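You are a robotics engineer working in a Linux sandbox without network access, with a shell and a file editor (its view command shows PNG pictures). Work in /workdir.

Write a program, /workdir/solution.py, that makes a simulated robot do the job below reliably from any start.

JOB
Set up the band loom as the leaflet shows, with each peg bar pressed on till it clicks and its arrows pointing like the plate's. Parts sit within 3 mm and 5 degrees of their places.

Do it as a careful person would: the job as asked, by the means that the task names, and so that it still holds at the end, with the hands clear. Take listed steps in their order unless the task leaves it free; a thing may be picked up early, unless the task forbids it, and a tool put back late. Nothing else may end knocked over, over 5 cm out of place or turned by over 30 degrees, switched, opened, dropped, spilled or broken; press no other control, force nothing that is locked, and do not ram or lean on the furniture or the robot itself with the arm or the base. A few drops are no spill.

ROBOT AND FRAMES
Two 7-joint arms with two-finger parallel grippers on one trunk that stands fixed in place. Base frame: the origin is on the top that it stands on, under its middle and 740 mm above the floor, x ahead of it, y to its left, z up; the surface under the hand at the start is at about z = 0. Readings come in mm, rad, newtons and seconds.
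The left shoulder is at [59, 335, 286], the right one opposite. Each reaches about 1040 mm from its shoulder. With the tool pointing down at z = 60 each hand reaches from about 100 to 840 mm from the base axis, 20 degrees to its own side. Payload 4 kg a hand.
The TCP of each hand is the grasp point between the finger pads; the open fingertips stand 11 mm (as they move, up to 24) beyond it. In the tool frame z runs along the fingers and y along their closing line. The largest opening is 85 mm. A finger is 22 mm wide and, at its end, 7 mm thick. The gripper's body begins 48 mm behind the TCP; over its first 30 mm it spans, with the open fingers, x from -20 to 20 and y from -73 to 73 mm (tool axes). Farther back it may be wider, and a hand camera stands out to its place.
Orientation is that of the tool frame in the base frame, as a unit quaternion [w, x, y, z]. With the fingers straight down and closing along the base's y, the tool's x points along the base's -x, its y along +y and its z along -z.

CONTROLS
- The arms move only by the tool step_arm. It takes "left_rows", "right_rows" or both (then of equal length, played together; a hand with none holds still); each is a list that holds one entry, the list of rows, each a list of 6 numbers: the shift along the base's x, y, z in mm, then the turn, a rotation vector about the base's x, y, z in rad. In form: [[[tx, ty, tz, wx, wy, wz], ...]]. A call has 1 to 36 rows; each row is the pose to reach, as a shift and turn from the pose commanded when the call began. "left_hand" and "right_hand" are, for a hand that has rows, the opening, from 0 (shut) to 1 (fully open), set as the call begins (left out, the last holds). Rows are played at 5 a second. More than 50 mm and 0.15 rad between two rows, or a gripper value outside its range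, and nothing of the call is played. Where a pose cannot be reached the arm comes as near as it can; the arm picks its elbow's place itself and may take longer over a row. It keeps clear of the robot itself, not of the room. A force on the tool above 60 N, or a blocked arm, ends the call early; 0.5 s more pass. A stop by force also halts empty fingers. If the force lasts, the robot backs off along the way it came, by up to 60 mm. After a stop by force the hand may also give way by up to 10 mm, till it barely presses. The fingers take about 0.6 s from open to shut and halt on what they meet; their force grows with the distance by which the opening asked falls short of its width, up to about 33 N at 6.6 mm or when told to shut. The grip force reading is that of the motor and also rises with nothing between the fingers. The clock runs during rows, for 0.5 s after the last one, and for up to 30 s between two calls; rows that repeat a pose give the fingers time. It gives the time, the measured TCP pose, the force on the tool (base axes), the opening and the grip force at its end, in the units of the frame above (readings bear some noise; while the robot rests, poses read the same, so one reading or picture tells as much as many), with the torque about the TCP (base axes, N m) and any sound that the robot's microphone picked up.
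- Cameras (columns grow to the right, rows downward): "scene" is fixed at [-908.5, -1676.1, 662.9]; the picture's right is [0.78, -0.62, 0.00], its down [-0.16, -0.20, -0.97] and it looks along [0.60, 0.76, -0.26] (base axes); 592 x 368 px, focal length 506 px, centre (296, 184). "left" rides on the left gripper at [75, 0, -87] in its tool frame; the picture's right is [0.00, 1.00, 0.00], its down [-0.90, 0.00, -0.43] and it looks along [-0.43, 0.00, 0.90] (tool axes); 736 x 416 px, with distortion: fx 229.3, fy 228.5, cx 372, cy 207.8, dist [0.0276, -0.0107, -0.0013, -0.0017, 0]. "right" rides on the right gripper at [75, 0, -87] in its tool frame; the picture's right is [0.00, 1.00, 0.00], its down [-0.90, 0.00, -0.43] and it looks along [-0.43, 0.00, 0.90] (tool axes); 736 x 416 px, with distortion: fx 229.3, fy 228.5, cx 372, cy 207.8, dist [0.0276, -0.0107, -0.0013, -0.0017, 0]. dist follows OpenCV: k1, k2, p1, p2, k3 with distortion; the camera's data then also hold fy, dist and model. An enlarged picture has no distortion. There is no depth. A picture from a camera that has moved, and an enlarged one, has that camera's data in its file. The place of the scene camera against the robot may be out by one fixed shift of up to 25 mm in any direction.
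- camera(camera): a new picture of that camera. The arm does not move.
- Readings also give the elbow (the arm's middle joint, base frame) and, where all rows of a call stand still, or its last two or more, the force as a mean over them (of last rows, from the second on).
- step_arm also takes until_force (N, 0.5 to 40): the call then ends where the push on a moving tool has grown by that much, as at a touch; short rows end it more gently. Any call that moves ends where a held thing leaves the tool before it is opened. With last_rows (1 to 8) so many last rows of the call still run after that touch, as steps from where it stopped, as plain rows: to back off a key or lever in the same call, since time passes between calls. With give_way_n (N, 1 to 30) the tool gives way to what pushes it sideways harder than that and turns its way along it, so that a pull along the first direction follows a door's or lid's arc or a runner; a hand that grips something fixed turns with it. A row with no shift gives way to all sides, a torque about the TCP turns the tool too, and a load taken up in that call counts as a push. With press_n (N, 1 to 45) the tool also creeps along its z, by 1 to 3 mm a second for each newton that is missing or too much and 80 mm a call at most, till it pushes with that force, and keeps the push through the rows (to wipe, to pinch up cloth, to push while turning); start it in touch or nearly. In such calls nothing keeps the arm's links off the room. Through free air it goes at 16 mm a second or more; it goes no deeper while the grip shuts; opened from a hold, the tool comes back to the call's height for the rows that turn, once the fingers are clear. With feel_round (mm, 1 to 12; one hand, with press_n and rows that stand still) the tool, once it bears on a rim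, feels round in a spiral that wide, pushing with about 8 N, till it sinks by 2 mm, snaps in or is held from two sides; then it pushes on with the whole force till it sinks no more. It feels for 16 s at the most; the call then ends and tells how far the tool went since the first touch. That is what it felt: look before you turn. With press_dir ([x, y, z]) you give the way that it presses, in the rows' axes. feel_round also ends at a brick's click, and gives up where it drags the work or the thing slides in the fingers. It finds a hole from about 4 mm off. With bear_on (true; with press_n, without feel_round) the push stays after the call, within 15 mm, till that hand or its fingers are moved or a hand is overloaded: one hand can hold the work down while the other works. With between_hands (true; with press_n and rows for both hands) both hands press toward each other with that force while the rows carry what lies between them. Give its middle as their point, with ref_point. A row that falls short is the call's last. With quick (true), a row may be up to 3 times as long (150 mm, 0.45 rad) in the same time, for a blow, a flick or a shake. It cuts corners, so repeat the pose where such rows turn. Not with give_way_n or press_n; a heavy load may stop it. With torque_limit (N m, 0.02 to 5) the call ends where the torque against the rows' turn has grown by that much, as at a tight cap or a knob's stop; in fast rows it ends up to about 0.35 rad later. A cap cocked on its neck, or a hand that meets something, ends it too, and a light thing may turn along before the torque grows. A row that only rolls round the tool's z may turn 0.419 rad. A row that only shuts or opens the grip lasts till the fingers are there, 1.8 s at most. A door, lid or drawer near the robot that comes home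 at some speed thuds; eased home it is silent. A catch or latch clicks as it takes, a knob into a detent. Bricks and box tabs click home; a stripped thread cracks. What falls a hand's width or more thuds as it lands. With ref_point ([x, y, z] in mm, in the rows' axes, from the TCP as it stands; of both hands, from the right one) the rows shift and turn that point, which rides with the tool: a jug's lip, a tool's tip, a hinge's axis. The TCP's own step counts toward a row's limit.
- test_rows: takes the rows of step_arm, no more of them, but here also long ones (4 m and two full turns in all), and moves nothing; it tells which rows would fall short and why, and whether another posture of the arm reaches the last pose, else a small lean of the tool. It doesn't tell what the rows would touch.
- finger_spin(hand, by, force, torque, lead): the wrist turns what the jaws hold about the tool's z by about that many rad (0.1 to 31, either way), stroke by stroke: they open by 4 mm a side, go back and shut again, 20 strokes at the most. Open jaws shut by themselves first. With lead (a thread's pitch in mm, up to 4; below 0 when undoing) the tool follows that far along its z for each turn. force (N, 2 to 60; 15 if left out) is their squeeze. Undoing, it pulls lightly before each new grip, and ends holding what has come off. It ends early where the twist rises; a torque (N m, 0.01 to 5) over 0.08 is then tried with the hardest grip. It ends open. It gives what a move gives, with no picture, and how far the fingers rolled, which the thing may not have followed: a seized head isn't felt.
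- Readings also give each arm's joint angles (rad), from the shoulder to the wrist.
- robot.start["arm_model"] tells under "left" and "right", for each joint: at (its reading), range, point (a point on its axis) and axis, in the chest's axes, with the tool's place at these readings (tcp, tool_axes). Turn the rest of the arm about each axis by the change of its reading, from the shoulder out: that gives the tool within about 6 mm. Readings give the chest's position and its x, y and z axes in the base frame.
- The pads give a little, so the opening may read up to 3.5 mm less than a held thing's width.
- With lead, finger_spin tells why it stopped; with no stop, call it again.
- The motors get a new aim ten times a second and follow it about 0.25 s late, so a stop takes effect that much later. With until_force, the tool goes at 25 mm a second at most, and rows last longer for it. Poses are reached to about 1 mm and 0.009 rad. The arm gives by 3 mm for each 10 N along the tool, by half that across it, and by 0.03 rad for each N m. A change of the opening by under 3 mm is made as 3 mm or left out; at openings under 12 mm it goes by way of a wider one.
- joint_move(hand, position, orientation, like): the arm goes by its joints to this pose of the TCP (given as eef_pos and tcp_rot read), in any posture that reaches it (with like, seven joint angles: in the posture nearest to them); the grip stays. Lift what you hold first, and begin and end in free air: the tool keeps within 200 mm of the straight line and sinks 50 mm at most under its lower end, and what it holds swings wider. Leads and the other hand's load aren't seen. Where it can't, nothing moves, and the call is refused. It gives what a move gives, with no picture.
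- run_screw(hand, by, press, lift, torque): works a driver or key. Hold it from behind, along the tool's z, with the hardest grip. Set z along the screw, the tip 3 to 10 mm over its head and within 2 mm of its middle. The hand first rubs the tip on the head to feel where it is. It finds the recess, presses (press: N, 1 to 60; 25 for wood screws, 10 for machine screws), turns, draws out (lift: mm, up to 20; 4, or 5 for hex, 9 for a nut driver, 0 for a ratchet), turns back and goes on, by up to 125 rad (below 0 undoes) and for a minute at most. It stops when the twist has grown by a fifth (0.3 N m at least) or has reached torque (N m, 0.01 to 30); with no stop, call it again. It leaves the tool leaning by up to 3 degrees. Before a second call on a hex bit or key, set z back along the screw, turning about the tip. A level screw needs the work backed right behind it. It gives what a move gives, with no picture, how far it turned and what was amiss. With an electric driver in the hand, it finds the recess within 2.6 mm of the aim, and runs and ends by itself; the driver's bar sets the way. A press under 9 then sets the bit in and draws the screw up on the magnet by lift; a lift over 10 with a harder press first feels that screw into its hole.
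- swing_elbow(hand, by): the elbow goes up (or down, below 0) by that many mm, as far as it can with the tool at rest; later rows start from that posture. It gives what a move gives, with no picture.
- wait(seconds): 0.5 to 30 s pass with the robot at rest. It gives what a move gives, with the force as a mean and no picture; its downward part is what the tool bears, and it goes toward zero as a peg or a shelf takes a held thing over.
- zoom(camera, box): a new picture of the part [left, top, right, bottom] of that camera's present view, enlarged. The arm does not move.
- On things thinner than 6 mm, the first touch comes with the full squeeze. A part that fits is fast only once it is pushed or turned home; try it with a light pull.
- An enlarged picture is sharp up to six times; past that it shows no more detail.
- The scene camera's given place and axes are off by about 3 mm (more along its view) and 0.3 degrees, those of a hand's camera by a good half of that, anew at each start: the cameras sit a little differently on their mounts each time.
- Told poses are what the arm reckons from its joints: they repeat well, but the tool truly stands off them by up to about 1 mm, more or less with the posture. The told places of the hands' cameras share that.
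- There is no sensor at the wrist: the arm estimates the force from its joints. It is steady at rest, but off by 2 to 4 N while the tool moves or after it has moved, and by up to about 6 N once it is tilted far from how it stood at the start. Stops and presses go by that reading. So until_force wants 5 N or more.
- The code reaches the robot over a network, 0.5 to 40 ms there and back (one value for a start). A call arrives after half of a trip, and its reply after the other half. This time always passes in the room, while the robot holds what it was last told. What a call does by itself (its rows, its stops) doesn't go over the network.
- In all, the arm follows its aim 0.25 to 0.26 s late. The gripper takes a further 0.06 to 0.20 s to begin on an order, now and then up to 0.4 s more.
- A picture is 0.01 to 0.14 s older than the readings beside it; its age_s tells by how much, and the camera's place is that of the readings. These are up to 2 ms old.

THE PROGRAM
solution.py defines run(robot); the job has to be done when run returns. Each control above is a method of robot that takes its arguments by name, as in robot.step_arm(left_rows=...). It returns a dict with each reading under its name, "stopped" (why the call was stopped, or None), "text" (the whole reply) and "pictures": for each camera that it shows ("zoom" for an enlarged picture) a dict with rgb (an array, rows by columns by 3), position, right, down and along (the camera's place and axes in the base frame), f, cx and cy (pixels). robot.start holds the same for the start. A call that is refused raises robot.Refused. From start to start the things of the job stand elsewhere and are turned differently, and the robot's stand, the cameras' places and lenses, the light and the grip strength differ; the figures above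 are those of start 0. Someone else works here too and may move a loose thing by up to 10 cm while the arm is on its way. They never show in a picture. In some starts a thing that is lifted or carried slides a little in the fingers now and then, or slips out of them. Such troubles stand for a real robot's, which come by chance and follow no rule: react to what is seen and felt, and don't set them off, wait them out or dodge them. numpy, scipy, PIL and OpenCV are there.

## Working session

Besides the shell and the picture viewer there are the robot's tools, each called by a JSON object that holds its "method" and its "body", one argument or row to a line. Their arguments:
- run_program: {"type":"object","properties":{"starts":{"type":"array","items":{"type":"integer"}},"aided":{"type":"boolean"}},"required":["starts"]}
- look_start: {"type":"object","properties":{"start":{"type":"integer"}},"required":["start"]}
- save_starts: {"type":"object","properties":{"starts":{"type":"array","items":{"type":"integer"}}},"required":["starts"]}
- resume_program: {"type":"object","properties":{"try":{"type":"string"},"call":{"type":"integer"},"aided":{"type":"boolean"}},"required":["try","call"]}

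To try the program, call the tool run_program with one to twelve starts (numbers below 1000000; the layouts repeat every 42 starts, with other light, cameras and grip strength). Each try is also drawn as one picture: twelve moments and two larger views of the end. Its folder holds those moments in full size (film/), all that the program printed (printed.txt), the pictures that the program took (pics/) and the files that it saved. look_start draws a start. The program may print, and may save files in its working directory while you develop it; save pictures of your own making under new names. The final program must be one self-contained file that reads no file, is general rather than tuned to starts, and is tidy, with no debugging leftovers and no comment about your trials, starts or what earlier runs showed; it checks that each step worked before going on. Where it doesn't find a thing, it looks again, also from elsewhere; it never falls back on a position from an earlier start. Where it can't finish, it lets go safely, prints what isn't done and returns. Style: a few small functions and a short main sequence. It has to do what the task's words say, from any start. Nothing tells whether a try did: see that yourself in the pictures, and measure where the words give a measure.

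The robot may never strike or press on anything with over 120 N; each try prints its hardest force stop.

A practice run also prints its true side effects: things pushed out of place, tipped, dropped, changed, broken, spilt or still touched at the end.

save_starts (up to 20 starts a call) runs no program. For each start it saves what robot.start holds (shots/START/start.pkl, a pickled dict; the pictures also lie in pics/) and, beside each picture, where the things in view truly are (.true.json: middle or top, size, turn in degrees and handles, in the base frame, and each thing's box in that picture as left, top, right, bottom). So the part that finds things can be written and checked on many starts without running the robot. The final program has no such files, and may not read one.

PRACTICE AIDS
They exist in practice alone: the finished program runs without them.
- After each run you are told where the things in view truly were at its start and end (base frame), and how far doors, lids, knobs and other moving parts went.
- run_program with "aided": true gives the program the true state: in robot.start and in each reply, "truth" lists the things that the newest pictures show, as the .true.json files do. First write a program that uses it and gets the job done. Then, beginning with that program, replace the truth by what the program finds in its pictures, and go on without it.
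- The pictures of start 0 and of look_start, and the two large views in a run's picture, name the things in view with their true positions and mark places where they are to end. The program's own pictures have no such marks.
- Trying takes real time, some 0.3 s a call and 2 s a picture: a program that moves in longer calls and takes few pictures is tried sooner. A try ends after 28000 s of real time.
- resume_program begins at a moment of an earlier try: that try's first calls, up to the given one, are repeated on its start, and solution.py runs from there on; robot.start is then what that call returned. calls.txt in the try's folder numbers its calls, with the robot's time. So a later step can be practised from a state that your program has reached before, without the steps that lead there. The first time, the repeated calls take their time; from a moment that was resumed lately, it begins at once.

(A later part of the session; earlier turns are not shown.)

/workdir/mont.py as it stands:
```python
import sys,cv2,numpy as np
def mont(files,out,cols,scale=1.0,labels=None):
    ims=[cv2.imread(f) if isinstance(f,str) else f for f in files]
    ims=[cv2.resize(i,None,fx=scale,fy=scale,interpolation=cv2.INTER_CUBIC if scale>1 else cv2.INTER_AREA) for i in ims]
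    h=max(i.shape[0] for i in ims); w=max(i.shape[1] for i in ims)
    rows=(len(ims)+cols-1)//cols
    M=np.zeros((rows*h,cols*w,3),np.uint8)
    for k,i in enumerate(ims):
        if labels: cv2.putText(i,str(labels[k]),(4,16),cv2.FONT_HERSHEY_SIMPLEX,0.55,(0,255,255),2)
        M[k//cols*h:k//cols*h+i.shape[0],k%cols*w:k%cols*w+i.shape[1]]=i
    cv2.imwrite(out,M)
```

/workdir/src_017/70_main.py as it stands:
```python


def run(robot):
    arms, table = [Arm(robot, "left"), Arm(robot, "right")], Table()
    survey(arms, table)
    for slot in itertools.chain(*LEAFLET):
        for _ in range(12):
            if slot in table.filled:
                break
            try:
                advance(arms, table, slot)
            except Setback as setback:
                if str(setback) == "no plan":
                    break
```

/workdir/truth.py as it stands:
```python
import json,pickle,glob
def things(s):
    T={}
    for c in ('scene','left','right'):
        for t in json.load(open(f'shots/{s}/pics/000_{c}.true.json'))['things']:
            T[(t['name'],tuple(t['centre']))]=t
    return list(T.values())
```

```bash
cd /workdir && cat src/60_act.py src/70_main.py
```

```text
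# ---------------------------------------------------------------- getting about

def stopovers(side, start, goal, count):
    """Postures through which an arm may go: above both ends of its way, and scattered toward its parking place."""
    ends, random = np.array([start, goal]), np.random.default_rng(0)
    above = [inverse(side, shifted(forward(side, ends)[0], by * UP), ends[:, 2]) for by in (50, 130, 260)]
    scattered = [ends + share * (parked(side) - ends) * (random.random((2, 7)) < 0.6) + random.normal(0, 0.25, (2, 7))
                 for share in np.linspace(0.1, 1, count)]
    stops = np.vstack(above + scattered + [parked(side)])
    return stops[within_limits(stops)]


def find_way(start, goal, stops, is_free):
    """The shortest free joint path to a goal by way of some of the stops, or None."""
    stops = np.vstack([start, goal, stops])
    lengths = norm(stops[:, None] - stops, axis=2) + 0.2
    queue, reached = [(0.0, 0.0, (0,))], set()
    while queue:
        _, gone, path = heapq.heappop(queue)
        here = path[-1]
        if here in reached or here and not is_free(joint_line(*stops[list(path[-2:])])):
            continue
        if here == 1:
            return joint_line(*stops[list(path)])
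        reached.add(here)
        for k, length in enumerate(lengths[here]):
            heapq.heappush(queue, (gone + length + lengths[k, 1], gone + length, path + (k,)))
    return None


def travel(arms, table, arm, posture, opening=None, then=()):
    """Moves an arm to a posture along a clear way."""
    other = arms[arms[0] is arm]
    hand = np.vstack([hand_balls(width) for width in {arm.opening, opening or arm.opening}])
    if arm.load:
        hand = np.vstack([hand, load_balls(arm.load.colour, arm.in_hand)])
    blocks = table.obstacles(arm.load) + other.blocks(other.posture())
    start, floor = arm.posture(), [block(pose(), (3000, 3000, 30))]

    def room(path):
        return clearance(*robot_balls(arm.side, path, hand), blocks + floor)

    ends = np.array([start, posture])
    places, leeway = forward(arm.side, ends)[0][:, :3, 3], np.minimum(room(ends), 20) - 2

    def is_free(path, allowance=0.0):
        """Near its ends a way may be as tight as they are; farther on it has to be wider."""
        away = norm(forward(arm.side, path)[0][:, None, :3, 3] - places, axis=2)
        needed = np.minimum((leeway + away / 12).min(1), 20) - allowance
        return all((room(path[k::4]) > needed[k::4]).all() for k in (3, 1) if k < len(path))

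    def is_safe(path, descent):
        inside = within_limits(np.vstack([path[-1:], descent]), 0.08).all() and within_limits(path, 0.15).all()
        arm_room = clearance(*robot_balls(arm.side, descent, hand_balls(85)[-1:]), blocks)
        return inside and is_free(joint_line(*path), 5) and arm_room.min() > 5

    for count, allowance in ((40, 0), (150, 6)):
        stops = stopovers(arm.side, start, posture, count)
        way = find_way(start, posture, stops[room(stops) > 10], lambda path: is_free(path, allowance))
        if way is not None:
            return check(arm.follow(way, is_safe, then, opening))
    raise Setback("there is no clear way")


def park(arms, table, arm):
    if gap(arm.tool, forward(arm.side, parked(arm.side)[None])[0][0])[0] > 30:
        travel(arms, table, arm, parked(arm.side))


def go_over(arms, table, choice, tools, opening, margin=1.5, but=None):
    """Parks one arm and brings the other, out of a choice, to the hover of one of the tool poses; gives that arm."""
    options = [(cost, k, posture, arm) for arm in choice for cost, k, posture in itertools.islice(
        stances(arm.side, arm.posture(), np.array(tools), opening, table.obstacles(but) + other_arm(arms, arm), margin), 1)]
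    if not options:
        raise Setback("the place is out of reach")
    _, k, posture, arm = min(options, key=lambda option: option[0])
    park(arms, table, arms[arms[0] is arm])
    travel(arms, table, arm, posture, None if arm.load else opening, approach(tools[k]))
    arm.hover = arm.aim
    return arm


def check(trouble):
    if trouble:
        raise Setback(trouble.split(";")[0])


# ---------------------------------------------------------------- looking round

def station(x, y, yaw, z=330):
    return pose(x, y, z, yaw=yaw) @ DOWN


def views(arms, table, place, heights, span=None):
    """Yields pictures of a place from three sides: enlarged ones if a span is given."""
    for bearing in (180, 60, 300):
        foot = pose(*place[:2], yaw=bearing) @ pose(105)
        tools = [foot @ pose(z=z, yaw=turn) @ pose(-75) @ DOWN for turn in (0, 45, -45, 90, -90) for z in heights]
        with suppress(Setback):
            arm = go_over(arms, table, arms, tools, 85)
            yield arm.look(place, span) if span else arm.look()


def look_round(arm, table):
    """A wide picture, followed by enlarged ones of the parts in it that are new."""
    shot = arm.look().without(table.seated())
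    table.forget(shot)
    for colour in STOCK:
        for _, contour in blobs(shot, colour):
            place = shot.locate(contour.mean(0), 10)
            if table.missing()[colour] and table.near(colour, place, 25) is None:
                table.note(arm.look(place, 110))
    return shot


def look_for_askew(arms, table, shot, colour):
    """Takes a closer look at a patch of colour that no known part explains."""
    mask, lacking, pairs = table.unexplained(shot, colour), table.missing()[colour], []
    if mask is None:
        return
    for shot in views(arms, table, shot.locate(np.argwhere(mask).mean(0)[::-1], 20), (90, 150), 75):
        table.note(shot)
        if table.missing()[colour] < lacking:
            return
        if (mask := table.unexplained(shot, colour)) is not None:
            pairs.append((shot, mask))
    if len(pairs) > 1 and (part := identify_askew(*zip(*pairs), colour)).score > 0.55:
        table.add_askew(part)


def search(arms, table, near):
    """Looks from above a place, and then from ever more places till all parts are found."""
    places = [(x, table.plate[1, 3] + y) for x in (200, 420) for y in (-400, -130, 130, 400)]
    places = [near[:2]] + sorted(places, key=lambda place: norm(place - near[:2]))
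    for yaws, (x, y) in itertools.product([(180, 135, -135, 90, -90), (0, 45, -45)], places):
        with suppress(Setback):
            tools = [station(np.clip(x, 200, 480), min(y, table.left_wall - 130), yaw, z) for yaw in yaws for z in (150, 220)]
            arm = go_over(arms, table, arms, tools, 85)
            look_round(arm, table)
            for colour, shot in [(colour, arm.look()) for colour in table.missing()]:
                look_for_askew(arms, table, shot, colour)
            if not table.missing():
                return


def see_plate(shot, table):
    """The plate's pose as a wide picture shows it, or None if it is not about where it was."""
    T, agreed = shot.without(table.seated()).fit(SHAPES["plate"], "plate", table.plate, NEARLY_LEVEL, (12, 8, 5, 3, 3))
    if agreed < 0.5:
        return None
    table.move_plate(levelled(T))
    return T


def locate_plate(arms, table):
    shots = []
    for shot in views(arms, table, table.plate[:3, 3], (170, 230)):
        if see_plate(shot, table) is not None:
            return
        shots.append(shot)
    found = find_plate(shots) if shots else None
    check(found is None and "the plate is not seen")
    table.plate = found


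def reassess(arms, table):
    """Finds out how things stand after a setback."""
    near = table.doubt
    locate_plate(arms, table)
    search(arms, table, near)
    table.doubt = None


def side_wall(table, shots):
    table.left_wall = find_wall(shots, 1, max([400] + [part.centre[1] + 20 for part in table.loose]))
    return block(pose(0, table.left_wall + 500), (3000, 500, 2000))


def survey(arms, table):
    """Finds the walls, the leaflets, the plate, the parts and whatever else stands about."""
    (left, right), shots = arms, []
    for arm in arms:
        goal = station(370, SHOULDER[arm.side][1], -90 if arm is left else 90) @ pose(pitch=-6)
        check(arm.set_joints(inverse(arm.side, goal, 0.0), goal))
        shots.append(look_round(arm, table))
    table.walls = [side_wall(table, shots), block(pose(1000), (700, 3000, 255))]
    tour = [(right, -50), (left, 50)] + [(left, table.left_wall - 200)] * int(table.left_wall > 630)
    for k, (arm, y) in enumerate(tour + [(right, 150), (left, -150)]):
        if k < len(tour) or table.plate is None:
            park(arms, table, right if arm is left else left)
            travel(arms, table, arm, inverse(arm.side, station(370, y, -90 if arm is left else 90), 0.0))
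            shots.append(look_round(arm, table))
            table.plate = table.plate_at_first = find_plate(shots)
    check(table.plate is None and "the plate is not found")
    back = find_wall(shots, 0, table.plate[0, 3] + 260)
    table.walls = [side_wall(table, shots), block(pose(back + 500), (500, 3000, 2000))]
    table.leaflets = find_leaflets(shots, back)
    if table.missing():
        search(arms, table, table.plate[:3, 3])
    table.clutter = find_clutter(shots, table.obstacles()[1:])
    table.doubt = None


# ---------------------------------------------------------------- handling parts

def lies_as_expected(arm, table, part):
    """Looks at a part from close by and brings its pose up to date."""
    expected, part.grain = part.pose, np.inf
    if part not in table.note(arm.look(part.centre, close=True)):
        table.lose(part)
        raise Setback("the part is not where it was")
    if not is_upright(part) and gap(part.pose, expected)[1] > 160:
        part.pose = part.pose @ pose(yaw=180)
    far, turn = gap(part.pose, expected)
    return far < 8 and turn < 12


def clasp(arm, tool, grip):
    """Goes down to a tool pose and shuts the fingers on what is there."""
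    line = list(approach(tool))
    check(arm.play(line[:4]))
    check(arm.play(line[-1:], step=5, until_force=10) or arm.grip(0))
    check((arm.opening < 3 or abs(arm.opening - grip.width) > grip.slack) and "the grip missed")


def take(arms, table, move):
    """Grips a part and lifts it; not if it turns out to lie otherwise than was thought."""
    arm, part, grip = move.arm, move.part, move.grip
    go_over(arms, table, [arm], [part.pose @ grip.tool], grip.opening, grip.margin, part)
    if part.askew:
        see_plate(arm.look(), table)
    elif not lies_as_expected(arm, table, part):
        return False
    clasp(arm, part.pose @ grip.tool, grip)
    held, planned = inv(arm.tool) @ part.pose, inv(grip.tool)
    arm.load, arm.in_hand = part, shifted(planned, (held - planned)[:3, 3] * (1, 0, 1))
    check(arm.play(list(approach(arm.aim)[::-1])))
    return True


def let_go(arm, opening):
    """Opens the fingers and draws the hand back."""
    arm.load = None
    arm.grip(opening)
    check(arm.play(list(approach(arm.aim)[::-1])))


def put_down(arms, table, move, release):
    """Sets the held part down on the table."""
    arm, line = move.arm, list(approach(release @ move.grip.tool))
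    go_over(arms, table, [arm], line[-1:], move.grip.opening, but=move.part)
    check(arm.play(line[:3]))
    arm.play(line[-1:], step=5, until_force=8)
    check(arm.opening < 3 and "the part has slipped out")
    landed = arm.tool[2, 3] < line[-1][2, 3] + 6
    let_go(arm, move.grip.opening)
    return landed


def sits_in_hand(arm, table, grip):
    """Whether the part is still between the fingers as it was gripped."""
    colour, expected = arm.load.colour, arm.tool @ arm.in_hand
    shot = arm.look(Part(colour, expected).centre, 55, close=True).without(table.seated([colour]))
    if colour in PEGS:      # a bar's far half lies in the shadow of the fingers
        shot.draw([cuboid((-80, 4), (-30, 30), (-10, 30))], arm.tool, shot.hidden)
    T, agreed = shot.fit(SHAPES[colour], colour, expected, IN_HAND, (24, 12, 6, 4), arm.tool[:3, :3])
    return abs(arm.opening - grip.width) < grip.slack and agreed > 0.45 and gap(T, expected)[0] < 2.5


def press_home(arm, goal):
    """Lowers the held part and pushes it in, feeling round if it catches; tells whether it is home."""
    is_bar, clicks = arm.load.colour in PEGS, arm.clicks
    force = 30 if is_bar else 10

    def is_home():
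        return arm.clicks > clicks if is_bar else arm.tool[2, 3] < goal[2, 3] + 3

    arm.play([goal], step=3, until_force=8)
    for options in ({"press_n": force}, {"press_n": force + 8, "feel_round": 3}):
        if arm.tool[2, 3] < goal[2, 3] + 14 and arm.opening > 3:
            arm.play([arm.aim] * 5, **options)
        if is_home():
            return True
    return False


def sits_in_slot(shot, table, slot):
    """Whether a picture shows a slot filled. A bar has clicked, so it need only be there."""
    shape, expected = SHAPES[slot.colour], table.plate @ slot.place
    if slot.colour in PEGS:
        return not shot.shows_bare(shape, expected, 0.5)
    T, agreed = shot.fit(shape, slot.colour, expected, reaches=(10, 6, 4, 3))
    far, turn = gap(T, expected)
    return agreed > 0.4 and far < (5 if slot.colour in CUPS else 2.5) and turn < 5


def line_up(arm, goal, height):
    """Moves across till the hand is over a goal, then down to a height above it."""
    check(arm.play([shifted(goal, z * UP) for z in (arm.tool[2, 3] - goal[2, 3], height, height)]))


def seat(arms, table, move):
    """Brings the held part to its slot, presses it home and looks whether it sits there."""
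    arm, slot, opening = move.arm, move.slot, release_opening(move.grip, move.slot)
    go_over(arms, table, [arm], [move.release @ move.grip.tool], opening, 0.0, move.part)
    plate = see_plate(arm.look(), table)
    check(plate is None and "the plate is not where it was")
    line_up(arm, plate @ slot.place @ inv(arm.in_hand), 30)
    check(not sits_in_hand(arm, table, move.grip) and "the part has slid in the fingers")
    closer = see_plate(arm.look(), table)
    check(closer is None and slot.colour not in CUPS and "the plate is not where it was")    # a cup may hide it
    goal = (plate if closer is None else closer) @ slot.place @ inv(arm.in_hand)
    line_up(arm, goal, 18)
    check(not press_home(arm, goal) and "the part does not go in")
    table.loose.remove(move.part)
    table.filled.append(slot)
    let_go(arm, opening)
    see_plate(arm.look(), table)
    if not sits_in_slot(arm.look((table.plate @ slot.place)[:3, 3]), table, slot):
        table.filled.remove(slot)
        raise Setback("the part is not seen in its place")


def free_hand(arms, table, move):
    """After a setback, puts the held part back where it lay, or else lowers it where it is."""
    arm, part = move.arm, move.part
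    if arm.load is None:
        arm.grip(move.grip.opening)
        return arm.back_off()
    arm.grip(0)
    arm.back_off()
    with suppress(Setback):
        check(arm.opening < 3 and "the part has slipped out")
        return put_down(arms, table, move, shifted(part.pose, UP))
    table.lose(part, arm.tool[:3, 3])
    above, arm.load = arm.aim, None
    if arm.opening > 3:
        arm.play([shifted(above, (30 - above[2, 3]) * UP)], step=5, until_force=8)
    arm.grip(move.grip.opening)
    return arm.play([above])


def make_move(arms, table, move):
    """Carries out one move; whatever happens, the hand is empty and clear afterwards."""
    part, tool = move.part, move.part.pose @ move.grip.tool
    try:
        if not take(arms, table, move):
            return
        if move.slot:
            return seat(arms, table, move)
        landed = put_down(arms, table, move, move.release)
        part.pose = move.rest
        if part.askew or not landed:
            table.lose(part)
    except Setback:
        table.failed += [tool] + [move.release @ move.grip.tool] * (move.arm.load is part and not move.slot)
        table.doubt = move.arm.tool[:3, 3]
        free_hand(arms, table, move)
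        if part.askew:
            table.lose(part, table.doubt)
        raise


def slide_plate(arms, table, slots):
    """Slides the plate a little, by one of its bars, to where the slots can be reached; tells whether it did."""
    bars = sorted((slot for slot in table.filled if slot.colour in PEGS), key=lambda slot: norm(slot.place[:2, 3]))
    for goal, bar, arm in itertools.product(itertools.islice(roomy_places(arms, table, slots), 3), bars, arms):
        for grip in pinch(Part(bar.colour, np.eye(4)), np.eye(4), 16, 0, 5, tip_z=3.0):
            tools = np.array([plate @ bar.place @ grip.tool for plate in (table.plate, goal)])
            blocks = table.fixtures() + other_arm(arms, arm)
            if len(list(stances(arm.side, arm.joints, tools, grip.opening, blocks))) == 2:
                go_over(arms, table, [arm], tools[:1], grip.opening, 0.0, bar)
                plate, table.doubt = see_plate(arm.look(), table), goal[:3, 3]
                check(plate is None and "the plate is not where it was")
                try:
                    clasp(arm, plate @ bar.place @ grip.tool, grip)
                    arm.play([goal @ inv(table.plate) @ arm.aim], step=5, until_force=20)
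                    table.plate = levelled(arm.tool @ inv(bar.place @ grip.tool))
                finally:
                    let_go(arm, grip.opening)
                return True
    return False


# ---------------------------------------------------------------- the job

def advance(arms, table, slots):
    """Does one thing toward filling the slots; tells whether there was anything to do."""
    if table.doubt is not None:
        reassess(arms, table)
    elif move := next_move(arms, table, slots):
        make_move(arms, table, move)
    else:
        return not all(can_reach(arms, table, slot, 6) for slot in slots) and slide_plate(arms, table, slots)
    return True


def fill(arms, table, step):
    """Works on one step of the leaflet; tells whether it got done."""
    stuck = 0
    for _ in range(12 * len(step) + 12):
        slots = [slot for slot in step if slot not in table.filled]
        if not slots or stuck > 2:
            break
        try:
            if not advance(arms, table, slots):
                stuck, table.doubt = stuck + 1, table.plate[:3, 3]
        except Setback as setback:
            print("Setback:", setback)
    return all(slot in table.filled for slot in step)


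def inspect(arms, table):
    """Looks the loom over from three sides and notes the slots that turn out not to be filled."""
    votes = Counter()
    for shot in views(arms, table, table.plate[:3, 3], (170, 230)):
        see_plate(shot, table)
        votes.update({slot: 1 if sits_in_slot(shot, table, slot) else -1 for slot in table.filled})
    table.filled = [slot for slot in table.filled if votes[slot] >= 0]
    if len(table.filled) < len(SLOTS):
        table.doubt = table.plate[:3, 3]


def run(robot):
    arms, table = [Arm(robot, "left"), Arm(robot, "right")], Table()
    try:
        survey(arms, table)
        for _ in range(2):
            if len(table.filled) < len(SLOTS) and all(fill(arms, table, step) for step in LEAFLET):
                inspect(arms, table)
    except Setback as setback:
        print("Stopped:", setback)
    for arm in arms:
        with suppress(Setback):
            park(arms, table, arm)
    undone = Counter(slot.colour for slot in SLOTS if slot not in table.filled)
    print(f"Not in place: {dict(undone)}" if undone else "The loom is set up.")
```

```bash
cd /workdir && cat x_log.py rp.py sim.py ed.py build.sh; ls
```

```text
# ======== dev only
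import pickle,time,traceback,os
np.set_printoptions(precision=2,suppress=True,linewidth=200)
LOG=open('log.txt','w');DATA={'shots':[],'tables':[]};NPIC=[0];NCALL=[0];TRUTH=[None]
def log(*a):print(*a,file=LOG,flush=True)
def six(T):return np.r_[T[:3,3],Rotation.from_matrix(T[:3,:3]).as_euler('ZYX',degrees=True)]
class Spy:
    def __init__(s,r):s._r=r;s.start=r.start;s.Refused=r.Refused
    def __getattr__(s,n):
        def f(**k):
            NCALL[0]+=1
            r=getattr(s._r,n)(**k);TRUTH[0]=r.get('truth',TRUTH[0])
            side=k.get('hand') or k.get('camera') or ('left' if 'left_rows' in k else 'right')
            if n in('camera','zoom'):NPIC[0]=r;return r
            o={a:b for a,b in k.items() if 'rows' not in a and a not in('position','orientation','like','hand')}
            rows=k.get(side+'_rows',[[]])[0]
            extra={a:b for a,b in r.items() if not a.startswith(('left','right','chest','stopped')) and a not in('t','stopped','text','pictures','truth')}
            log(f"  #{NCALL[0]} t{r['t']:.1f} {n[:5]} {side[0]} n{len(rows)}",{a:round(b,2) if isinstance(b,float) else b for a,b in o.items()} or'',np.array(r[side+'_eef_pos']),'F',np.array(r[side+'_wrist_force']),'w',r[side+'_grip_width'],r[side+'_grasp_force'],(r['stopped'] or'').replace('the force on the tool changed by as much as was asked','TOUCH')[:200].split('; the commanded')[0],extra or'')
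            return r
        return f
def _wrap(name,show=lambda a,r:''):
    g=globals()[name]
    def f(*a,**k):
        t=time.process_time();r=g(*a,**k);log(name,show(a,r),'cpu%.1f'%(time.process_time()-t));return r
    globals()[name]=f
_look=Arm.look
def look(s,at=None,*a,**k):
    sh=_look(s,at,*a,**k);sh.n=NCALL[0]
    p=NPIC[0]['pictures'][s.side if at is None else 'zoom'];d=change(s.aim,s.tool);log('   pic',sh.n,'err',d[:3],np.degrees(d[3:]))
    DATA['shots'].append(dict(n=sh.n,side=s.side,tool=s.tool,opening=s.opening,camera=sh.camera,wood=s.wood,truth=NPIC[0].get('truth'),fits=[],pic={k:v for k,v in p.items() if k!='rgb'},png=cv2.imencode('.png',np.ascontiguousarray(p['rgb']))[1]))
    sh.rec=DATA['shots'][-1];return sh
Arm.look=look
_fit=Shot.fit
def fit(s,shape,colour,T,freedom=ON_TABLE,*a,**k):
    r=_fit(s,shape,colour,T,freedom,*a,**k)
    if freedom is not ON_TABLE and hasattr(s,'rec'):
        s.rec['fits'].append((colour,T,r[0],r[1]));log('   fit',s.n,colour,'d',six(inv(T)@r[0]),'agr%.2f'%r[1])
    return r
Shot.fit=fit
_note=Table.note
def note(s,shot):
    old={p:p.pose for p in s.loose};r=_note(s,shot)
    shot.rec['fits']+=[(p.colour,p.pose,p.pose,p.score) for p in r]
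    log('   note',shot.n,[(p.colour,p.centre[:2].round().tolist(),round(float(p.score),2),np.round(gap(old[p],p.pose),1).tolist() if p in old else'new') for p in r],[('GONE',p.colour) for p in old if p not in s.loose] or'');return r
Table.note=note
_play=Arm.play
def play(s,poses,*a,**k):
    r=_play(s,poses,*a,**k);d=change(poses[-1],s.tool)
    log('        err',d[:3],np.degrees(d[3:]),'q',s.joints.round(1));return r
Arm.play=play
def snap(arms,table):
    DATA['tables'].append((NCALL[0],pickle.dumps(dict(walls=table.walls,leaflets=table.leaflets,clutter=table.clutter,plate=table.plate,left_wall=table.left_wall,loose=[(p.colour,p.pose,p.score,p.grain,p.askew) for p in table.loose],filled=[SLOTS.index(s) for s in table.filled],joints=[a.joints for a in arms]))))
_make_move=make_move
def make_move(arms,table,move):
    part=move.part
    kind='SEAT' if move.slot else 'FLIP' if move.rest[2,2]>.9 and not is_upright(part) and not part.askew else 'SHIFT'
    log('==',kind,part.colour,move.arm.side,six(part.pose).round(),'->',six(move.rest).round(),'tool',six(part.pose@move.grip.tool).round(),'cost%.1f'%move.cost,'filled',len(table.filled),'cpu%.0f'%time.process_time())
    snap(arms,table)
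    return _make_move(arms,table,move)
_wrap('slide_plate',lambda a,r:('!!',r,six(a[1].plate)-six(a[1].plate_at_first)))
_wrap('sits_in_hand',lambda a,r:r)
_wrap('sits_in_slot',lambda a,r:r)
_wrap('inspect',lambda a,r:len(a[1].filled))
_wrap('identify_askew',lambda a,r:('!!',r.colour,six(r.pose),round(r.score,2)))
_wrap('next_move',lambda a,r:r is not None)
_advance=advance
def advance(*a):
    try:return _advance(*a)
    except Setback as e:log('!! SETBACK',str(e)[:100],[f.name for f in traceback.extract_tb(e.__traceback__)][2:]);raise
_search=search
def search(arms,table,near):
    m=table.missing()
    if m:log('!! SEARCH',dict(m),near.round())
    _search(arms,table,near)
    if m:log('!! SEARCH end',dict(table.missing()))
_wrap('survey',lambda a,r:(six(a[1].plate),dict(a[1].missing()),len(a[1].clutter),a[1].left_wall,snap(*a)))
_run=run
def run(robot):
    try:_run(Spy(robot))
    except BaseException as e:
        log(traceback.format_exc());print('EXC',repr(e))
    finally:log('cpu%.0f'%time.process_time());pickle.dump(DATA,open('data.pkl','wb'))
from lib import *
class Run:
    def __init__(s,name):
        s.dir=glob.glob(f'/workdir/runs/{name}*')[0];s.D=pickle.load(open(s.dir+'/data.pkl','rb'));s.by={r['n']:r for r in s.D['shots']}
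    def shot(s,n):
        r=s.by[n];p=dict(r['pic'],rgb=cv2.imdecode(r['png'],1));sh=Shot(p,r['camera'] if 'camera' in r else camera_pose(p)@r['mount'],r['wood'])
        sh.draw(hand_shape(r['opening']),r['tool'],sh.hidden);sh.draw(COLUMNS,np.eye(4),sh.hidden);sh.rec=r;sh.tool=r['tool'];return sh
    def view(s,n,k=1,hid=False):
        sh=s.shot(n);im=overlay(sh,[(SHAPES[c],T1) for c,T0,T1,q in sh.rec['fits']],k)
        if hid:cv2.drawContours(im,cv2.findContours(cv2.resize(sh.hidden,None,fx=k,fy=k),cv2.RETR_LIST,cv2.CHAIN_APPROX_NONE)[0],-1,(0,0,255),1)
        return im
    def table(s,n):
        d=pickle.loads([t for k,t in s.D['tables'] if k<=n][-1]);tb=Table()
        if 'room' in d:d['walls'],d['leaflets'],d['filled']=d['room'][:2],d['room'][2:],range(d['filled'])
        tb.walls,tb.leaflets,tb.clutter,tb.plate,tb.left_wall=d['walls'],d['leaflets'],d['clutter'],d['plate'],d['left_wall'];tb.plate_at_first=tb.plate
        tb.loose=[Part(*p) for p in d['loose']];tb.filled=[SLOTS[k] for k in d['filled']];tb.joints=d['joints'];return tb
def show(name,ns,cols=2,scale=1,hid=True,out='v/a.png'):
    R=Run(name);mont([R.view(n,1,hid) for n in ns],out,cols,scale,ns)
PAL=np.array([(120,160,200),(255,255,255),(60,60,60),(0,255,0),(200,0,120),(180,100,255),(255,0,0),(0,255,255),(0,120,255),(160,160,0)],np.uint8)
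from rp import *
from truth import things
import sys,traceback
COL={v:k for k,v in TN.items() if k not in('blue','yellow')}
def world(s):
    if s<6:
        R=Run('017_start%d'%s);tb=R.table(R.D['tables'][0][0]);return tb
    T=things(s);tb=Table();pl=[t for t in T if 'plate' in t['name']][0]
    tb.plate=tb.plate_at_first=pose(*pl['centre'][:2],yaw=pl['yaw']);cups=sorted([t for t in T if 'cup' in t['name']],key=lambda t:t['centre'][1])
    for t in T:
        P=pose(*t['centre'][:2],yaw=t['yaw'])
        if 'bar' in t['name']:tb.loose.append(Part(COL[t['name']],P@LYING[0] if t['tilt'] else P))
        if 'hook' in t['name']:tb.loose.append(Part('orange',P@pose(-27,-1)))
    for t,c in zip(cups,('blue','yellow')):tb.loose.append(Part(c,pose(*t['centre'][:2],yaw=t['yaw']+180)@pose(-5)))
    st=pickle.load(open(f'shots/{s}/start.pkl','rb'));shots=[]
    for side in('left','right'):
        p=st['pictures'][side];sh=Shot(p,camera_pose(p),wood_tint(p['rgb'][::-1][100:]));sh.draw(hand_shape(85),sh.camera@inv(NOM),sh.hidden);shots.append(sh)
    back=find_wall(shots,0,tb.plate[0,3]+260);tb.left_wall=np.floor((tb.plate[1,3]+575)/50)*50-5
    if not 640<back<760:back=745
    tb.walls=[block(pose(0,tb.left_wall+500),(3000,500,2000)),block(pose(back+500),(500,3000,2000))]
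    tb.leaflets=[b for b in find_leaflets(shots,back) if abs(block_corners(b)[:,1].mean()-tb.plate[1,3])<200][:1]
    tb.found=len(tb.leaflets)
    if not tb.leaflets:tb.leaflets=[block(pose(back-215,tb.plate[1,3],pitch=30)@pose(100,0,135),(100,226,185))]
    tb.clutter=[block(pose(350,tb.plate[1,3]-700),(220,250,55))]
    return tb
class Fake:
    Refused=KeyError
    def __init__(s):
        s.q={k:parked(k) for k in('left','right')};s.w={'left':85,'right':85};s.t=0;s.jm=0
        s.start=dict(s.reply(),pictures=pickle.load(open('shots/0/start.pkl','rb'))['pictures'])
    def reply(s):
        r={'stopped':None}
        for k,q in s.q.items():
            T=forward(k,q[None])[0][0];x,y,z,w=Rotation.from_matrix(T[:3,:3]).as_quat()
            r.update({k+'_eef_pos':T[:3,3],k+'_tcp_rot':[w,x,y,z],k+'_joint angles':JOINT_SIGN[k]*q,k+'_grip_width':s.w[k]})
        return r
    def step_arm(s,**o):
        k='left' if 'left_rows' in o else 'right';T=forward(k,s.q[k][None])[0][0];rows=o[k+'_rows'][0]
        P=[shifted(twist(np.r_[0,0,0,r[3:]])@shifted(T,-T[:3,3]),T[:3,3]+r[:3]) for r in map(np.array,rows)]
        s.q[k]=predict(k,s.q[k],P+P[-1:])[-1];s.t+=len(rows)/5+.5
        if (np.abs(s.q[k])>(3.05,2.2,3.05,2.53,3.05,2.04,3.05)).any():print('LIMIT',s.q[k])
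        if k+'_hand' in o:s.w[k]=max(85*o[k+'_hand'],s.width)
        return s.reply()
    def joint_move(s,hand,like,**o):
        q=JOINT_SIGN[hand]*np.array(like);s.t+=np.abs(q-s.q[hand]).max()/.35+.5;s.q[hand]=q;s.jm+=1;return s.reply()
Arm.look=lambda *a,**k:None
lies_as_expected=sits_in_hand=sits_in_slot=lambda *a:True
see_plate=lambda shot,table:table.plate
def press_home(arm,goal):arm.play([goal]);return True
def reassess(arms,table):table.doubt=None
_mm=make_move
def make_move(arms,table,move):
    arms[0].robot.width=move.grip.width
    OUT.append(('D' if move.slot else 'F' if is_upright(Part('pink',move.rest)) and not is_upright(move.part) else 'S'))
    try:_mm(arms,table,move)
    except Setback as e:OUT.append('[%s %s %s]'%(e,move.part.colour,move.part.centre[:2].round()));raise
_sp=slide_plate
def slide_plate(arms,table,slots):
    arms[0].robot.width=16;r=_sp(arms,table,slots);OUT.append('<slide %s %s>'%(r,(six(table.plate)-six(table.plate_at_first))[[0,1,3]].round()));return r
import lib
lib.__dict__.update({k:globals()[k] for k in "lies_as_expected sits_in_hand sits_in_slot see_plate press_home reassess make_move slide_plate".split()})
def simulate(s):
    global OUT
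    OUT=[];t0=time.process_time();tb=world(s);rob=Fake();rob.width=0;arms=[Arm(rob,'left'),Arm(rob,'right')]
    have=Counter(p.colour for p in tb.loose);steps=[]
    for step in LEAFLET:
        steps.append([])
        for sl in step:
            if have[sl.colour]:have[sl.colour]-=1;steps[-1].append(sl)
    import io,contextlib
    try:
        with contextlib.redirect_stdout(io.StringIO()) as f:ok=[fill(arms,tb,st) for st in steps]
    except Exception:return '%d %s'%(s,traceback.format_exc()[-400:])
    o=''.join(OUT).replace('FD','.')
    return '%d %s w%d l%s t%d jm%d cpu%d %s %s %s'%(s,'ok' if all(ok) else 'FAIL',tb.left_wall,getattr(tb,'found',''),rob.t,rob.jm,time.process_time()-t0,o[:300],[(p.colour,six(p.pose)[[0,1,3]].round().tolist()) for p in tb.loose] or '','LIMIT'*f.getvalue().count('LIMIT'))
if __name__=='__main__':
    from multiprocessing import Pool
    L=[int(a) for a in sys.argv[1:]] or range(42)
    with Pool(min(len(L),os.cpu_count())) as P:
        for r in P.imap(simulate,L):print(r,flush=True)
import os;os.chdir('/workdir')
def sub(f,a,b,n=1):
    f=f if '.' in f else [p for p in __import__('glob').glob('src/%s_*.py'%f)][0]
    s=open(f).read();assert a in s,(f,a);assert n==0 or s.count(a)==n,(f,a,s.count(a));open(f,'w').write(s.replace(a,b))
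#!/bin/bash
cd /workdir
cat src/*.py "$@" > solution.py && python3 -m py_compile solution.py && wc -l solution.py
__pycache__
base.py
build.sh
dev.py
ed.py
kin.py
lg
lib.py
mont.py
ortho.py
pics
rp.py
runs
shots
sim.out
sim.py
solution.py
src
src_017
start0
t.py
t2.py
t_acc.py
t_ch.py
t_col.py
t_cup.py
t_end.py
t_h.py
t_nose.py
t_nw.py
t_pl.py
t_plan.py
t_rim.py
t_sc.py
t_slid.py
t_slip.py
t_slip2.py
truth.py
v
x_drop.py
x_exp.py
x_few.py
x_log.py
x_survey.py
```

```bash
cd /workdir && ls runs | tail -14; grep '^!!\|^==' runs/026_start55*/log.txt | cut -c1-190 | head -60; cat lib.py | head -60
```

```text
025_start62
025_start63
026_start44
026_start48
026_start49
026_start52
026_start53
026_start54
026_start55
026_start56
026_start59
026_start63
026_start79
026_start81
== FLIP green right [ 188.   73.    8. -163.    0.   90.] -> [205. 123.   0. -90.   0.   0.] tool [184.  87.  27. 107.  10. 180.] cost5.3 filled 0 cpu10
== SEAT green right [205. 123.   0. -90.   0.   0.] -> [443. 227.   8. -94.  -0.   0.] tool [205. 123.  28.  90.  -0. 180.] cost1.8 filled 0 cpu11
== FLIP pink left [336. 413.   8. 156.   0.  90.] -> [405. 446.   0. -90.   0.   0.] tool [ 341.  424.   19. -114.  -30. -180.] cost5.2 filled 1 cpu12
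!! SETBACK stopped in row 8 (left hand): the held thing left the tool ['make_move', 'make_move', 'put_down', 'go_over', 'travel', 'check']
!! SEARCH {'pink': 1} [361. 420. 112.]
!! SEARCH end {}
== SEAT pink left [297. 439.  -0.  15.  -0.   0.] -> [438. 166.   8. -94.   0.   0.] tool [ 297.  439.   28.   15.   -0. -180.] cost2.2 filled 1 cpu13
== SEAT pink left [ 294.  433.    0. -164.    0.    0.] -> [438. 166.   8. -94.   0.   0.] tool [294. 433.  28.  16.  -0. 180.] cost2.1 filled 1 cpu14
!! SETBACK the part has slid in the fingers ['make_move', 'make_move', 'seat', 'check']
== SEAT pink left [ 294.  433.    0. -165.    0.    0.] -> [438. 166.   8. -94.   0.   0.] tool [ 294.  433.   28. -165.    0. -180.] cost3.1 filled 1 cpu14
== SEAT pink left [ 303.  436.    0. -165.   -0.   -0.] -> [438. 166.   8. -94.   0.   0.] tool [ 303.  436.   28. -165.   -0.  180.] cost1.9 filled 1 cpu15
!! SETBACK the part has slid in the fingers ['make_move', 'make_move', 'seat', 'check']
== FLIP pink left [ 95. 182.   8.  12.  -0.  90.] -> [180. 171.   0. -60.   0.  -0.] tool [ 98. 170.  19. 102. -30. 180.] cost6.0 filled 1 cpu16
== SEAT pink right [180. 171.   0. -60.   0.  -0.] -> [438. 166.   8. -94.   0.   0.] tool [ 180.  171.   28.  120.   -0. -180.] cost1.4 filled 1 cpu16
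== FLIP green right [ 269. -209.    8.  123.    0.   90.] -> [ 280.   -4.    0. -120.   -0.   -0.] tool [ 283. -200.   27.   33.   30.  180.] cost4.0 filled 2 cpu18
!! SETBACK stopped in row 18 (right hand): the held thing left the tool ['make_move', 'make_move', 'put_down', 'go_over', 'travel', 'check']
!! SEARCH {'green': 1} [304. -18.  86.]
!! SEARCH end {}
== FLIP green left [ 242.  536.    8. -124.    0.   90.] -> [330. 522.   0. -90.  -0.  -0.] tool [228. 545.  27. -34. -20. 180.] cost7.3 filled 2 cpu19
== SEAT green left [330. 522.   0. -90.  -0.  -0.] -> [434. 106.   8. -94.   0.   0.] tool [ 330.  522.   28.   90.    0. -180.] cost1.9 filled 2 cpu20
== FLIP purple left [371. 364.   8.  27.  -0.  90.] -> [405. 398.   0. -30.   0.  -0.] tool [ 378.  351.   24.  117.  -30. -180.] cost4.3 filled 3 cpu21
== SEAT purple left [405. 398.   0. -30.   0.  -0.] -> [410. 230.   8. -94.   0.   0.] tool [405. 398.  28. -30.   0. 180.] cost1.2 filled 3 cpu21
== FLIP purple left [ 473. -117.    8.  120.   -0.  -90.] -> [ 405. -127.    0.  150.    0.    0.] tool [ 460. -124.   24. -150.   30.  180.] cost4.5 filled 4 cpu23
== SEAT purple left [ 405. -127.    0.  150.    0.    0.] -> [405. 170.   8. -94.   0.   0.] tool [ 405. -127.   28.  150.    0. -180.] cost1.7 filled 4 cpu23
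== SEAT purple right [ 406. -126.   -0.  -30.    0.    0.] -> [405. 170.   8. -94.   0.   0.] tool [ 406. -126.   28.  150.   -0.  180.] cost1.9 filled 4 cpu23
== FLIP purple left [406. 549.   8. -20.   0.  90.] -> [205. 196.   0. -60.  -0.  -0.] tool [ 401.  535.   24. -110.   20. -180.] cost6.0 filled 5 cpu24
== SEAT purple right [205. 196.   0. -60.  -0.  -0.] -> [402. 108.   8. -94.   0.   0.] tool [ 205.  196.   28.  120.    0. -180.] cost1.2 filled 5 cpu25
== FLIP pink right [ 245. -277.    8. -172.    0.   90.] -> [ 180.  146.    0. -120.   -0.   -0.] tool [ 243. -264.   19.   98.   30.  180.] cost4.9 filled 6 cpu26
== SEAT pink right [ 180.  146.    0. -120.   -0.   -0.] -> [379. 230.   8. -94.   0.   0.] tool [ 180.  146.   28.   60.    0. -180.] cost1.7 filled 6 cpu27
== FLIP green right [ 379. -248.    8.  127.   -0.   90.] -> [ 380. -129.    0. -120.    0.   -0.] tool [ 393. -237.   27.   37.   30.  180.] cost4.1 filled 7 cpu28
== SEAT green right [ 380. -129.    0. -120.    0.   -0.] -> [374. 170.   8. -94.   0.   0.] tool [ 380. -129.   28.   60.   -0. -180.] cost1.6 filled 7 cpu29
!! SETBACK stopped in row 6 (right hand): the held thing left the tool ['make_move', 'make_move', 'take', 'check']
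!! SEARCH {'green': 1} [ 380. -129.   88.]
!! SEARCH end {}
== SEAT green left [ 380. -127.   -0. -122.   -0.   -0.] -> [375. 170.   8. -94.   0.   0.] tool [ 380. -127.   28. -122.   -0.  180.] cost1.8 filled 7 cpu30
== SHIFT pink left [ 302.  435.    0. -165.   -0.   -0.] -> [ 380.  472.    0. -165.   -0.   -0.] tool [307. 437.  29.  15.  13. 180.] cost3.7 filled 8 cpu32
== SHIFT pink left [291. 433.   0.  15.  -0.   0.] -> [380. 472.   0.  15.  -0.   0.] tool [297. 435.  29.  15.  13. 180.] cost2.2 filled 8 cpu34
== SHIFT pink left [ 292.  433.    0. -165.    0.   -0.] -> [ 380.  472.    0. -165.    0.   -0.] tool [297. 435.  29.  15.  13. 180.] cost2.8 filled 8 cpu36
== SEAT pink left [ 380.  472.    0. -165.    0.   -0.] -> [368. 111.   8. -94.   0.   0.] tool [ 380.  472.   28.   15.   -0. -180.] cost1.5 filled 8 cpu36
!! SETBACK the part has slid in the fingers ['make_move', 'make_move', 'seat', 'check']
== SEAT pink left [ 383.  472.    0. -164.    0.   -0.] -> [370. 110.   8. -94.   0.   0.] tool [ 383.  472.   28. -164.    0.  180.] cost3.0 filled 8 cpu37
== SHIFT pink left [ 392.  474.    0. -164.   -0.    0.] -> [ 380.  421.    0. -164.   -0.    0.] tool [ 392.  474.   27. -164.    0.  180.] cost3.5 filled 8 cpu40
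== SEAT pink left [ 380.  421.    0. -164.   -0.    0.] -> [370. 110.   8. -94.   0.   0.] tool [ 380.  421.   28. -164.   -0. -180.] cost1.5 filled 8 cpu40
!! SETBACK the part has slid in the fingers ['make_move', 'make_move', 'seat', 'check']
== SEAT pink left [ 380.  420.    0. -165.   -0.    0.] -> [370. 110.   8. -94.   0.   0.] tool [380. 420.  28.  15.   0. 180.] cost2.5 filled 8 cpu41
== SHIFT pink left [ 369.  418.    0. -165.    0.    0.] -> [ 355.  521.    0. -105.    0.    0.] tool [369. 418.  27.  15.   0. 180.] cost3.2 filled 8 cpu44
== SEAT pink left [ 355.  521.    0. -105.    0.    0.] -> [370. 110.   8. -94.   0.   0.] tool [355. 521.  28.  75.  -0. 180.] cost0.9 filled 8 cpu44
!! SETBACK the part has slid in the fingers ['make_move', 'make_move', 'seat', 'check']
== SEAT pink left [ 355.  521.    0. -105.    0.   -0.] -> [370. 110.   8. -94.   0.   0.] tool [ 355.  521.   28. -105.    0.  180.] cost1.9 filled 8 cpu45
== SEAT pink left [ 358.  531.    0. -106.   -0.    0.] -> [370. 110.   8. -94.   0.   0.] tool [ 358.  531.   28. -106.   -0. -180.] cost1.1 filled 8 cpu45
!! SETBACK the part does not go in ['make_move', 'make_move', 'seat', 'check']
== SHIFT pink left [ 358.  530.    0. -106.   -0.   -0.] -> [405. 497.   0. -46.  -0.  -0.] tool [ 356.  524.   29. -106.   13.  180.] cost3.8 filled 8 cpu48
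== SEAT pink left [405. 497.   0. -46.  -0.  -0.] -> [368. 111.   8. -94.   0.   0.] tool [405. 497.  28. -46.  -0. 180.] cost1.0 filled 8 cpu49
!! SETBACK the part has slid in the fingers ['make_move', 'make_move', 'seat', 'check']
== SEAT pink left [408. 494.   0. -46.  -0.  -0.] -> [368. 112.   8. -94.   0.   0.] tool [ 408.  494.   28.  134.    0. -180.] cost2.3 filled 8 cpu50
== SEAT pink left [414. 488.   0. -46.   0.   0.] -> [368. 112.   8. -94.   0.   0.] tool [414. 488.  28. 134.  -0. 180.] cost0.8 filled 8 cpu50
!! SETBACK the part has slid in the fingers ['make_move', 'make_move', 'seat', 'check']
== SHIFT pink left [414. 489.   0. -46.   0.  -0.] -> [330. 473.   0. -46.   0.  -0.] tool [418. 485.  29. 134. -13. 180.] cost3.6 filled 8 cpu53
== SEAT pink left [330. 473.   0. -46.   0.  -0.] -> [367. 112.   8. -94.   0.   0.] tool [ 330.  473.   28.  134.   -0. -180.] cost1.2 filled 8 cpu53
!! SETBACK the part has slid in the fingers ['make_move', 'make_move', 'seat', 'check']
import glob,pickle,time,os
os.environ["OMP_NUM_THREADS"]=os.environ["OPENBLAS_NUM_THREADS"]="1"
for f in sorted(glob.glob('/workdir/src/*.py')): exec(compile(open(f).read(),f,'exec'))
from mont import mont
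np.set_printoptions(precision=2,suppress=True,linewidth=160)
def load(s): return pickle.load(open(f'/workdir/runs/010_start{s}/shots.pkl','rb'))
def overlay(shot,items=(),k=1,dbg=False,crop=None):
    im=cv2.resize(np.clip(shot.rgb,0,255).astype(np.uint8)[...,::-1],None,fx=k,fy=k,interpolation=cv2.INTER_CUBIC).copy()
    for shape,T in items:
        p,n=shot.outline(shape,T,3.0/k)
        for u in (shot.project(p)+.5)*k-.5: cv2.circle(im,tuple(np.round(u*16).astype(int).tolist()),8,(0,255,0),-1,cv2.LINE_AA,4)
    if crop is not None:
        c=((shot.project(crop[0][None])[0]+.5)*k).astype(int);h=crop[1]
        im=cv2.getRectSubPix(im,(2*h,2*h),(float(c[0]),float(c[1])))
    return im
def six(T): 
    return np.r_[T[:3,3],Rotation.from_matrix(T[:3,:3]).as_euler('ZYX',degrees=True)]
from scipy.optimize import least_squares
def handeye(S,side,shape=None,show=False):
    """multi-view reference: returns mount (camera frame), plate pose, residuals"""
    P=[p for p in S if p['side']==side];w=wood_tint(P[0]['rgb']);V=[]
    for p in P:
        t=[t for t in p['truth'] if t['name']=='loom plate']
        if not t:continue
        sh=Shot(p,w,np.eye(4));T0=pose(*t[0]['centre'][:2],yaw=t[0]['yaw'])
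        T,q=sh.fit(shape or SHAPES['plate'],'plate',T0,(20,20,20,.3,.3,.3),(8,5,3,3,3))
        if p['name']=='c':V.append((sh.camera,inv(sh.camera)@T,T0,q,sh.debug))
    if not V:return None
    def res(x):
        X=twist(x[:6]);Pl=pose(x[6],x[7],0,yaw=x[8])@np.eye(4)
        Pl=V[0][2]@Pl
        return np.r_[np.concatenate([change(Pl,c@X@m)*(1,1,1,150,150,150) for c,m,*_ in V]),x[:3]/10,x[3:6]*60]
    r=least_squares(res,np.zeros(9))
    return twist(r.x[:6]),V[0][2]@pose(r.x[6],r.x[7],0,yaw=r.x[8]),r,V,w
NOM=pose(75.1,-.09,-87.58,90,0,-25.48)
TN={'green':'short peg bar','purple':'medium peg bar','pink':'long peg bar','blue':'band cup','yellow':'band cup','orange':'band hook','plate':'loom plate'}
def shots_of(s,names='s'):
    S=load(s);out=[];W={};M={}
    for p in S:
        side=p['side']
        if side not in W:
            W[side]=wood_tint(p['rgb']);h=handeye(S,side);M[side]=h[0] if h else np.eye(4)
        if p['name'] in names:
            sh=Shot(p,W[side],M[side]);sh.draw(hand_shape(85),Shot(p,0,np.eye(4)).camera@inv(NOM),sh.hidden);sh.draw(COLUMNS,np.eye(4),sh.hidden);sh.side=side;out.append(sh)
    from truth import things
    T={(t['name'],tuple(t['centre'])):t for p in S for t in p['truth']}
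    T.update({(t['name'],tuple(t['centre'])):t for t in things(s)})
    return out,list(T.values())
def judge(p,T):
    c=p.centre if p.colour!='orange' else apply(p.pose,np.array([[27,1,7.]]))[0]
    ts=[t for t in T if t['name']==TN[p.colour]]
    if not ts:return 999,0,0
    t=min(ts,key=lambda t:norm(np.array(t['centre'][:2])-c[:2]));e=six(p.pose)
    return norm(np.array(t['centre'][:2])-c[:2]),(e[3]-t['yaw']+180)%360-180,e[5]
def drawmap(shots,blocks,k=2):
    V=[from_above(sh) for sh in shots];d=np.array([np.where(l<0,1e9,norm(GRID-sh.camera[:3,3],axis=-1)) for (r,l),sh in zip(V,shots)])
    im=np.take_along_axis(np.array([r for r,l in V]),d.argmin(0)[None,...,None],0)[0];im[d.min(0)>1e8]=0
    im=cv2.resize(im.astype(np.uint8)[::-1,::-1,::-1],None,fx=k,fy=k).copy()
    for b in blocks:
        R=b[:9].reshape(3,3);P=(cuboid(*[(-h,h) for h in b[12:15]+b[15]])+b[9:12])@R.T
```

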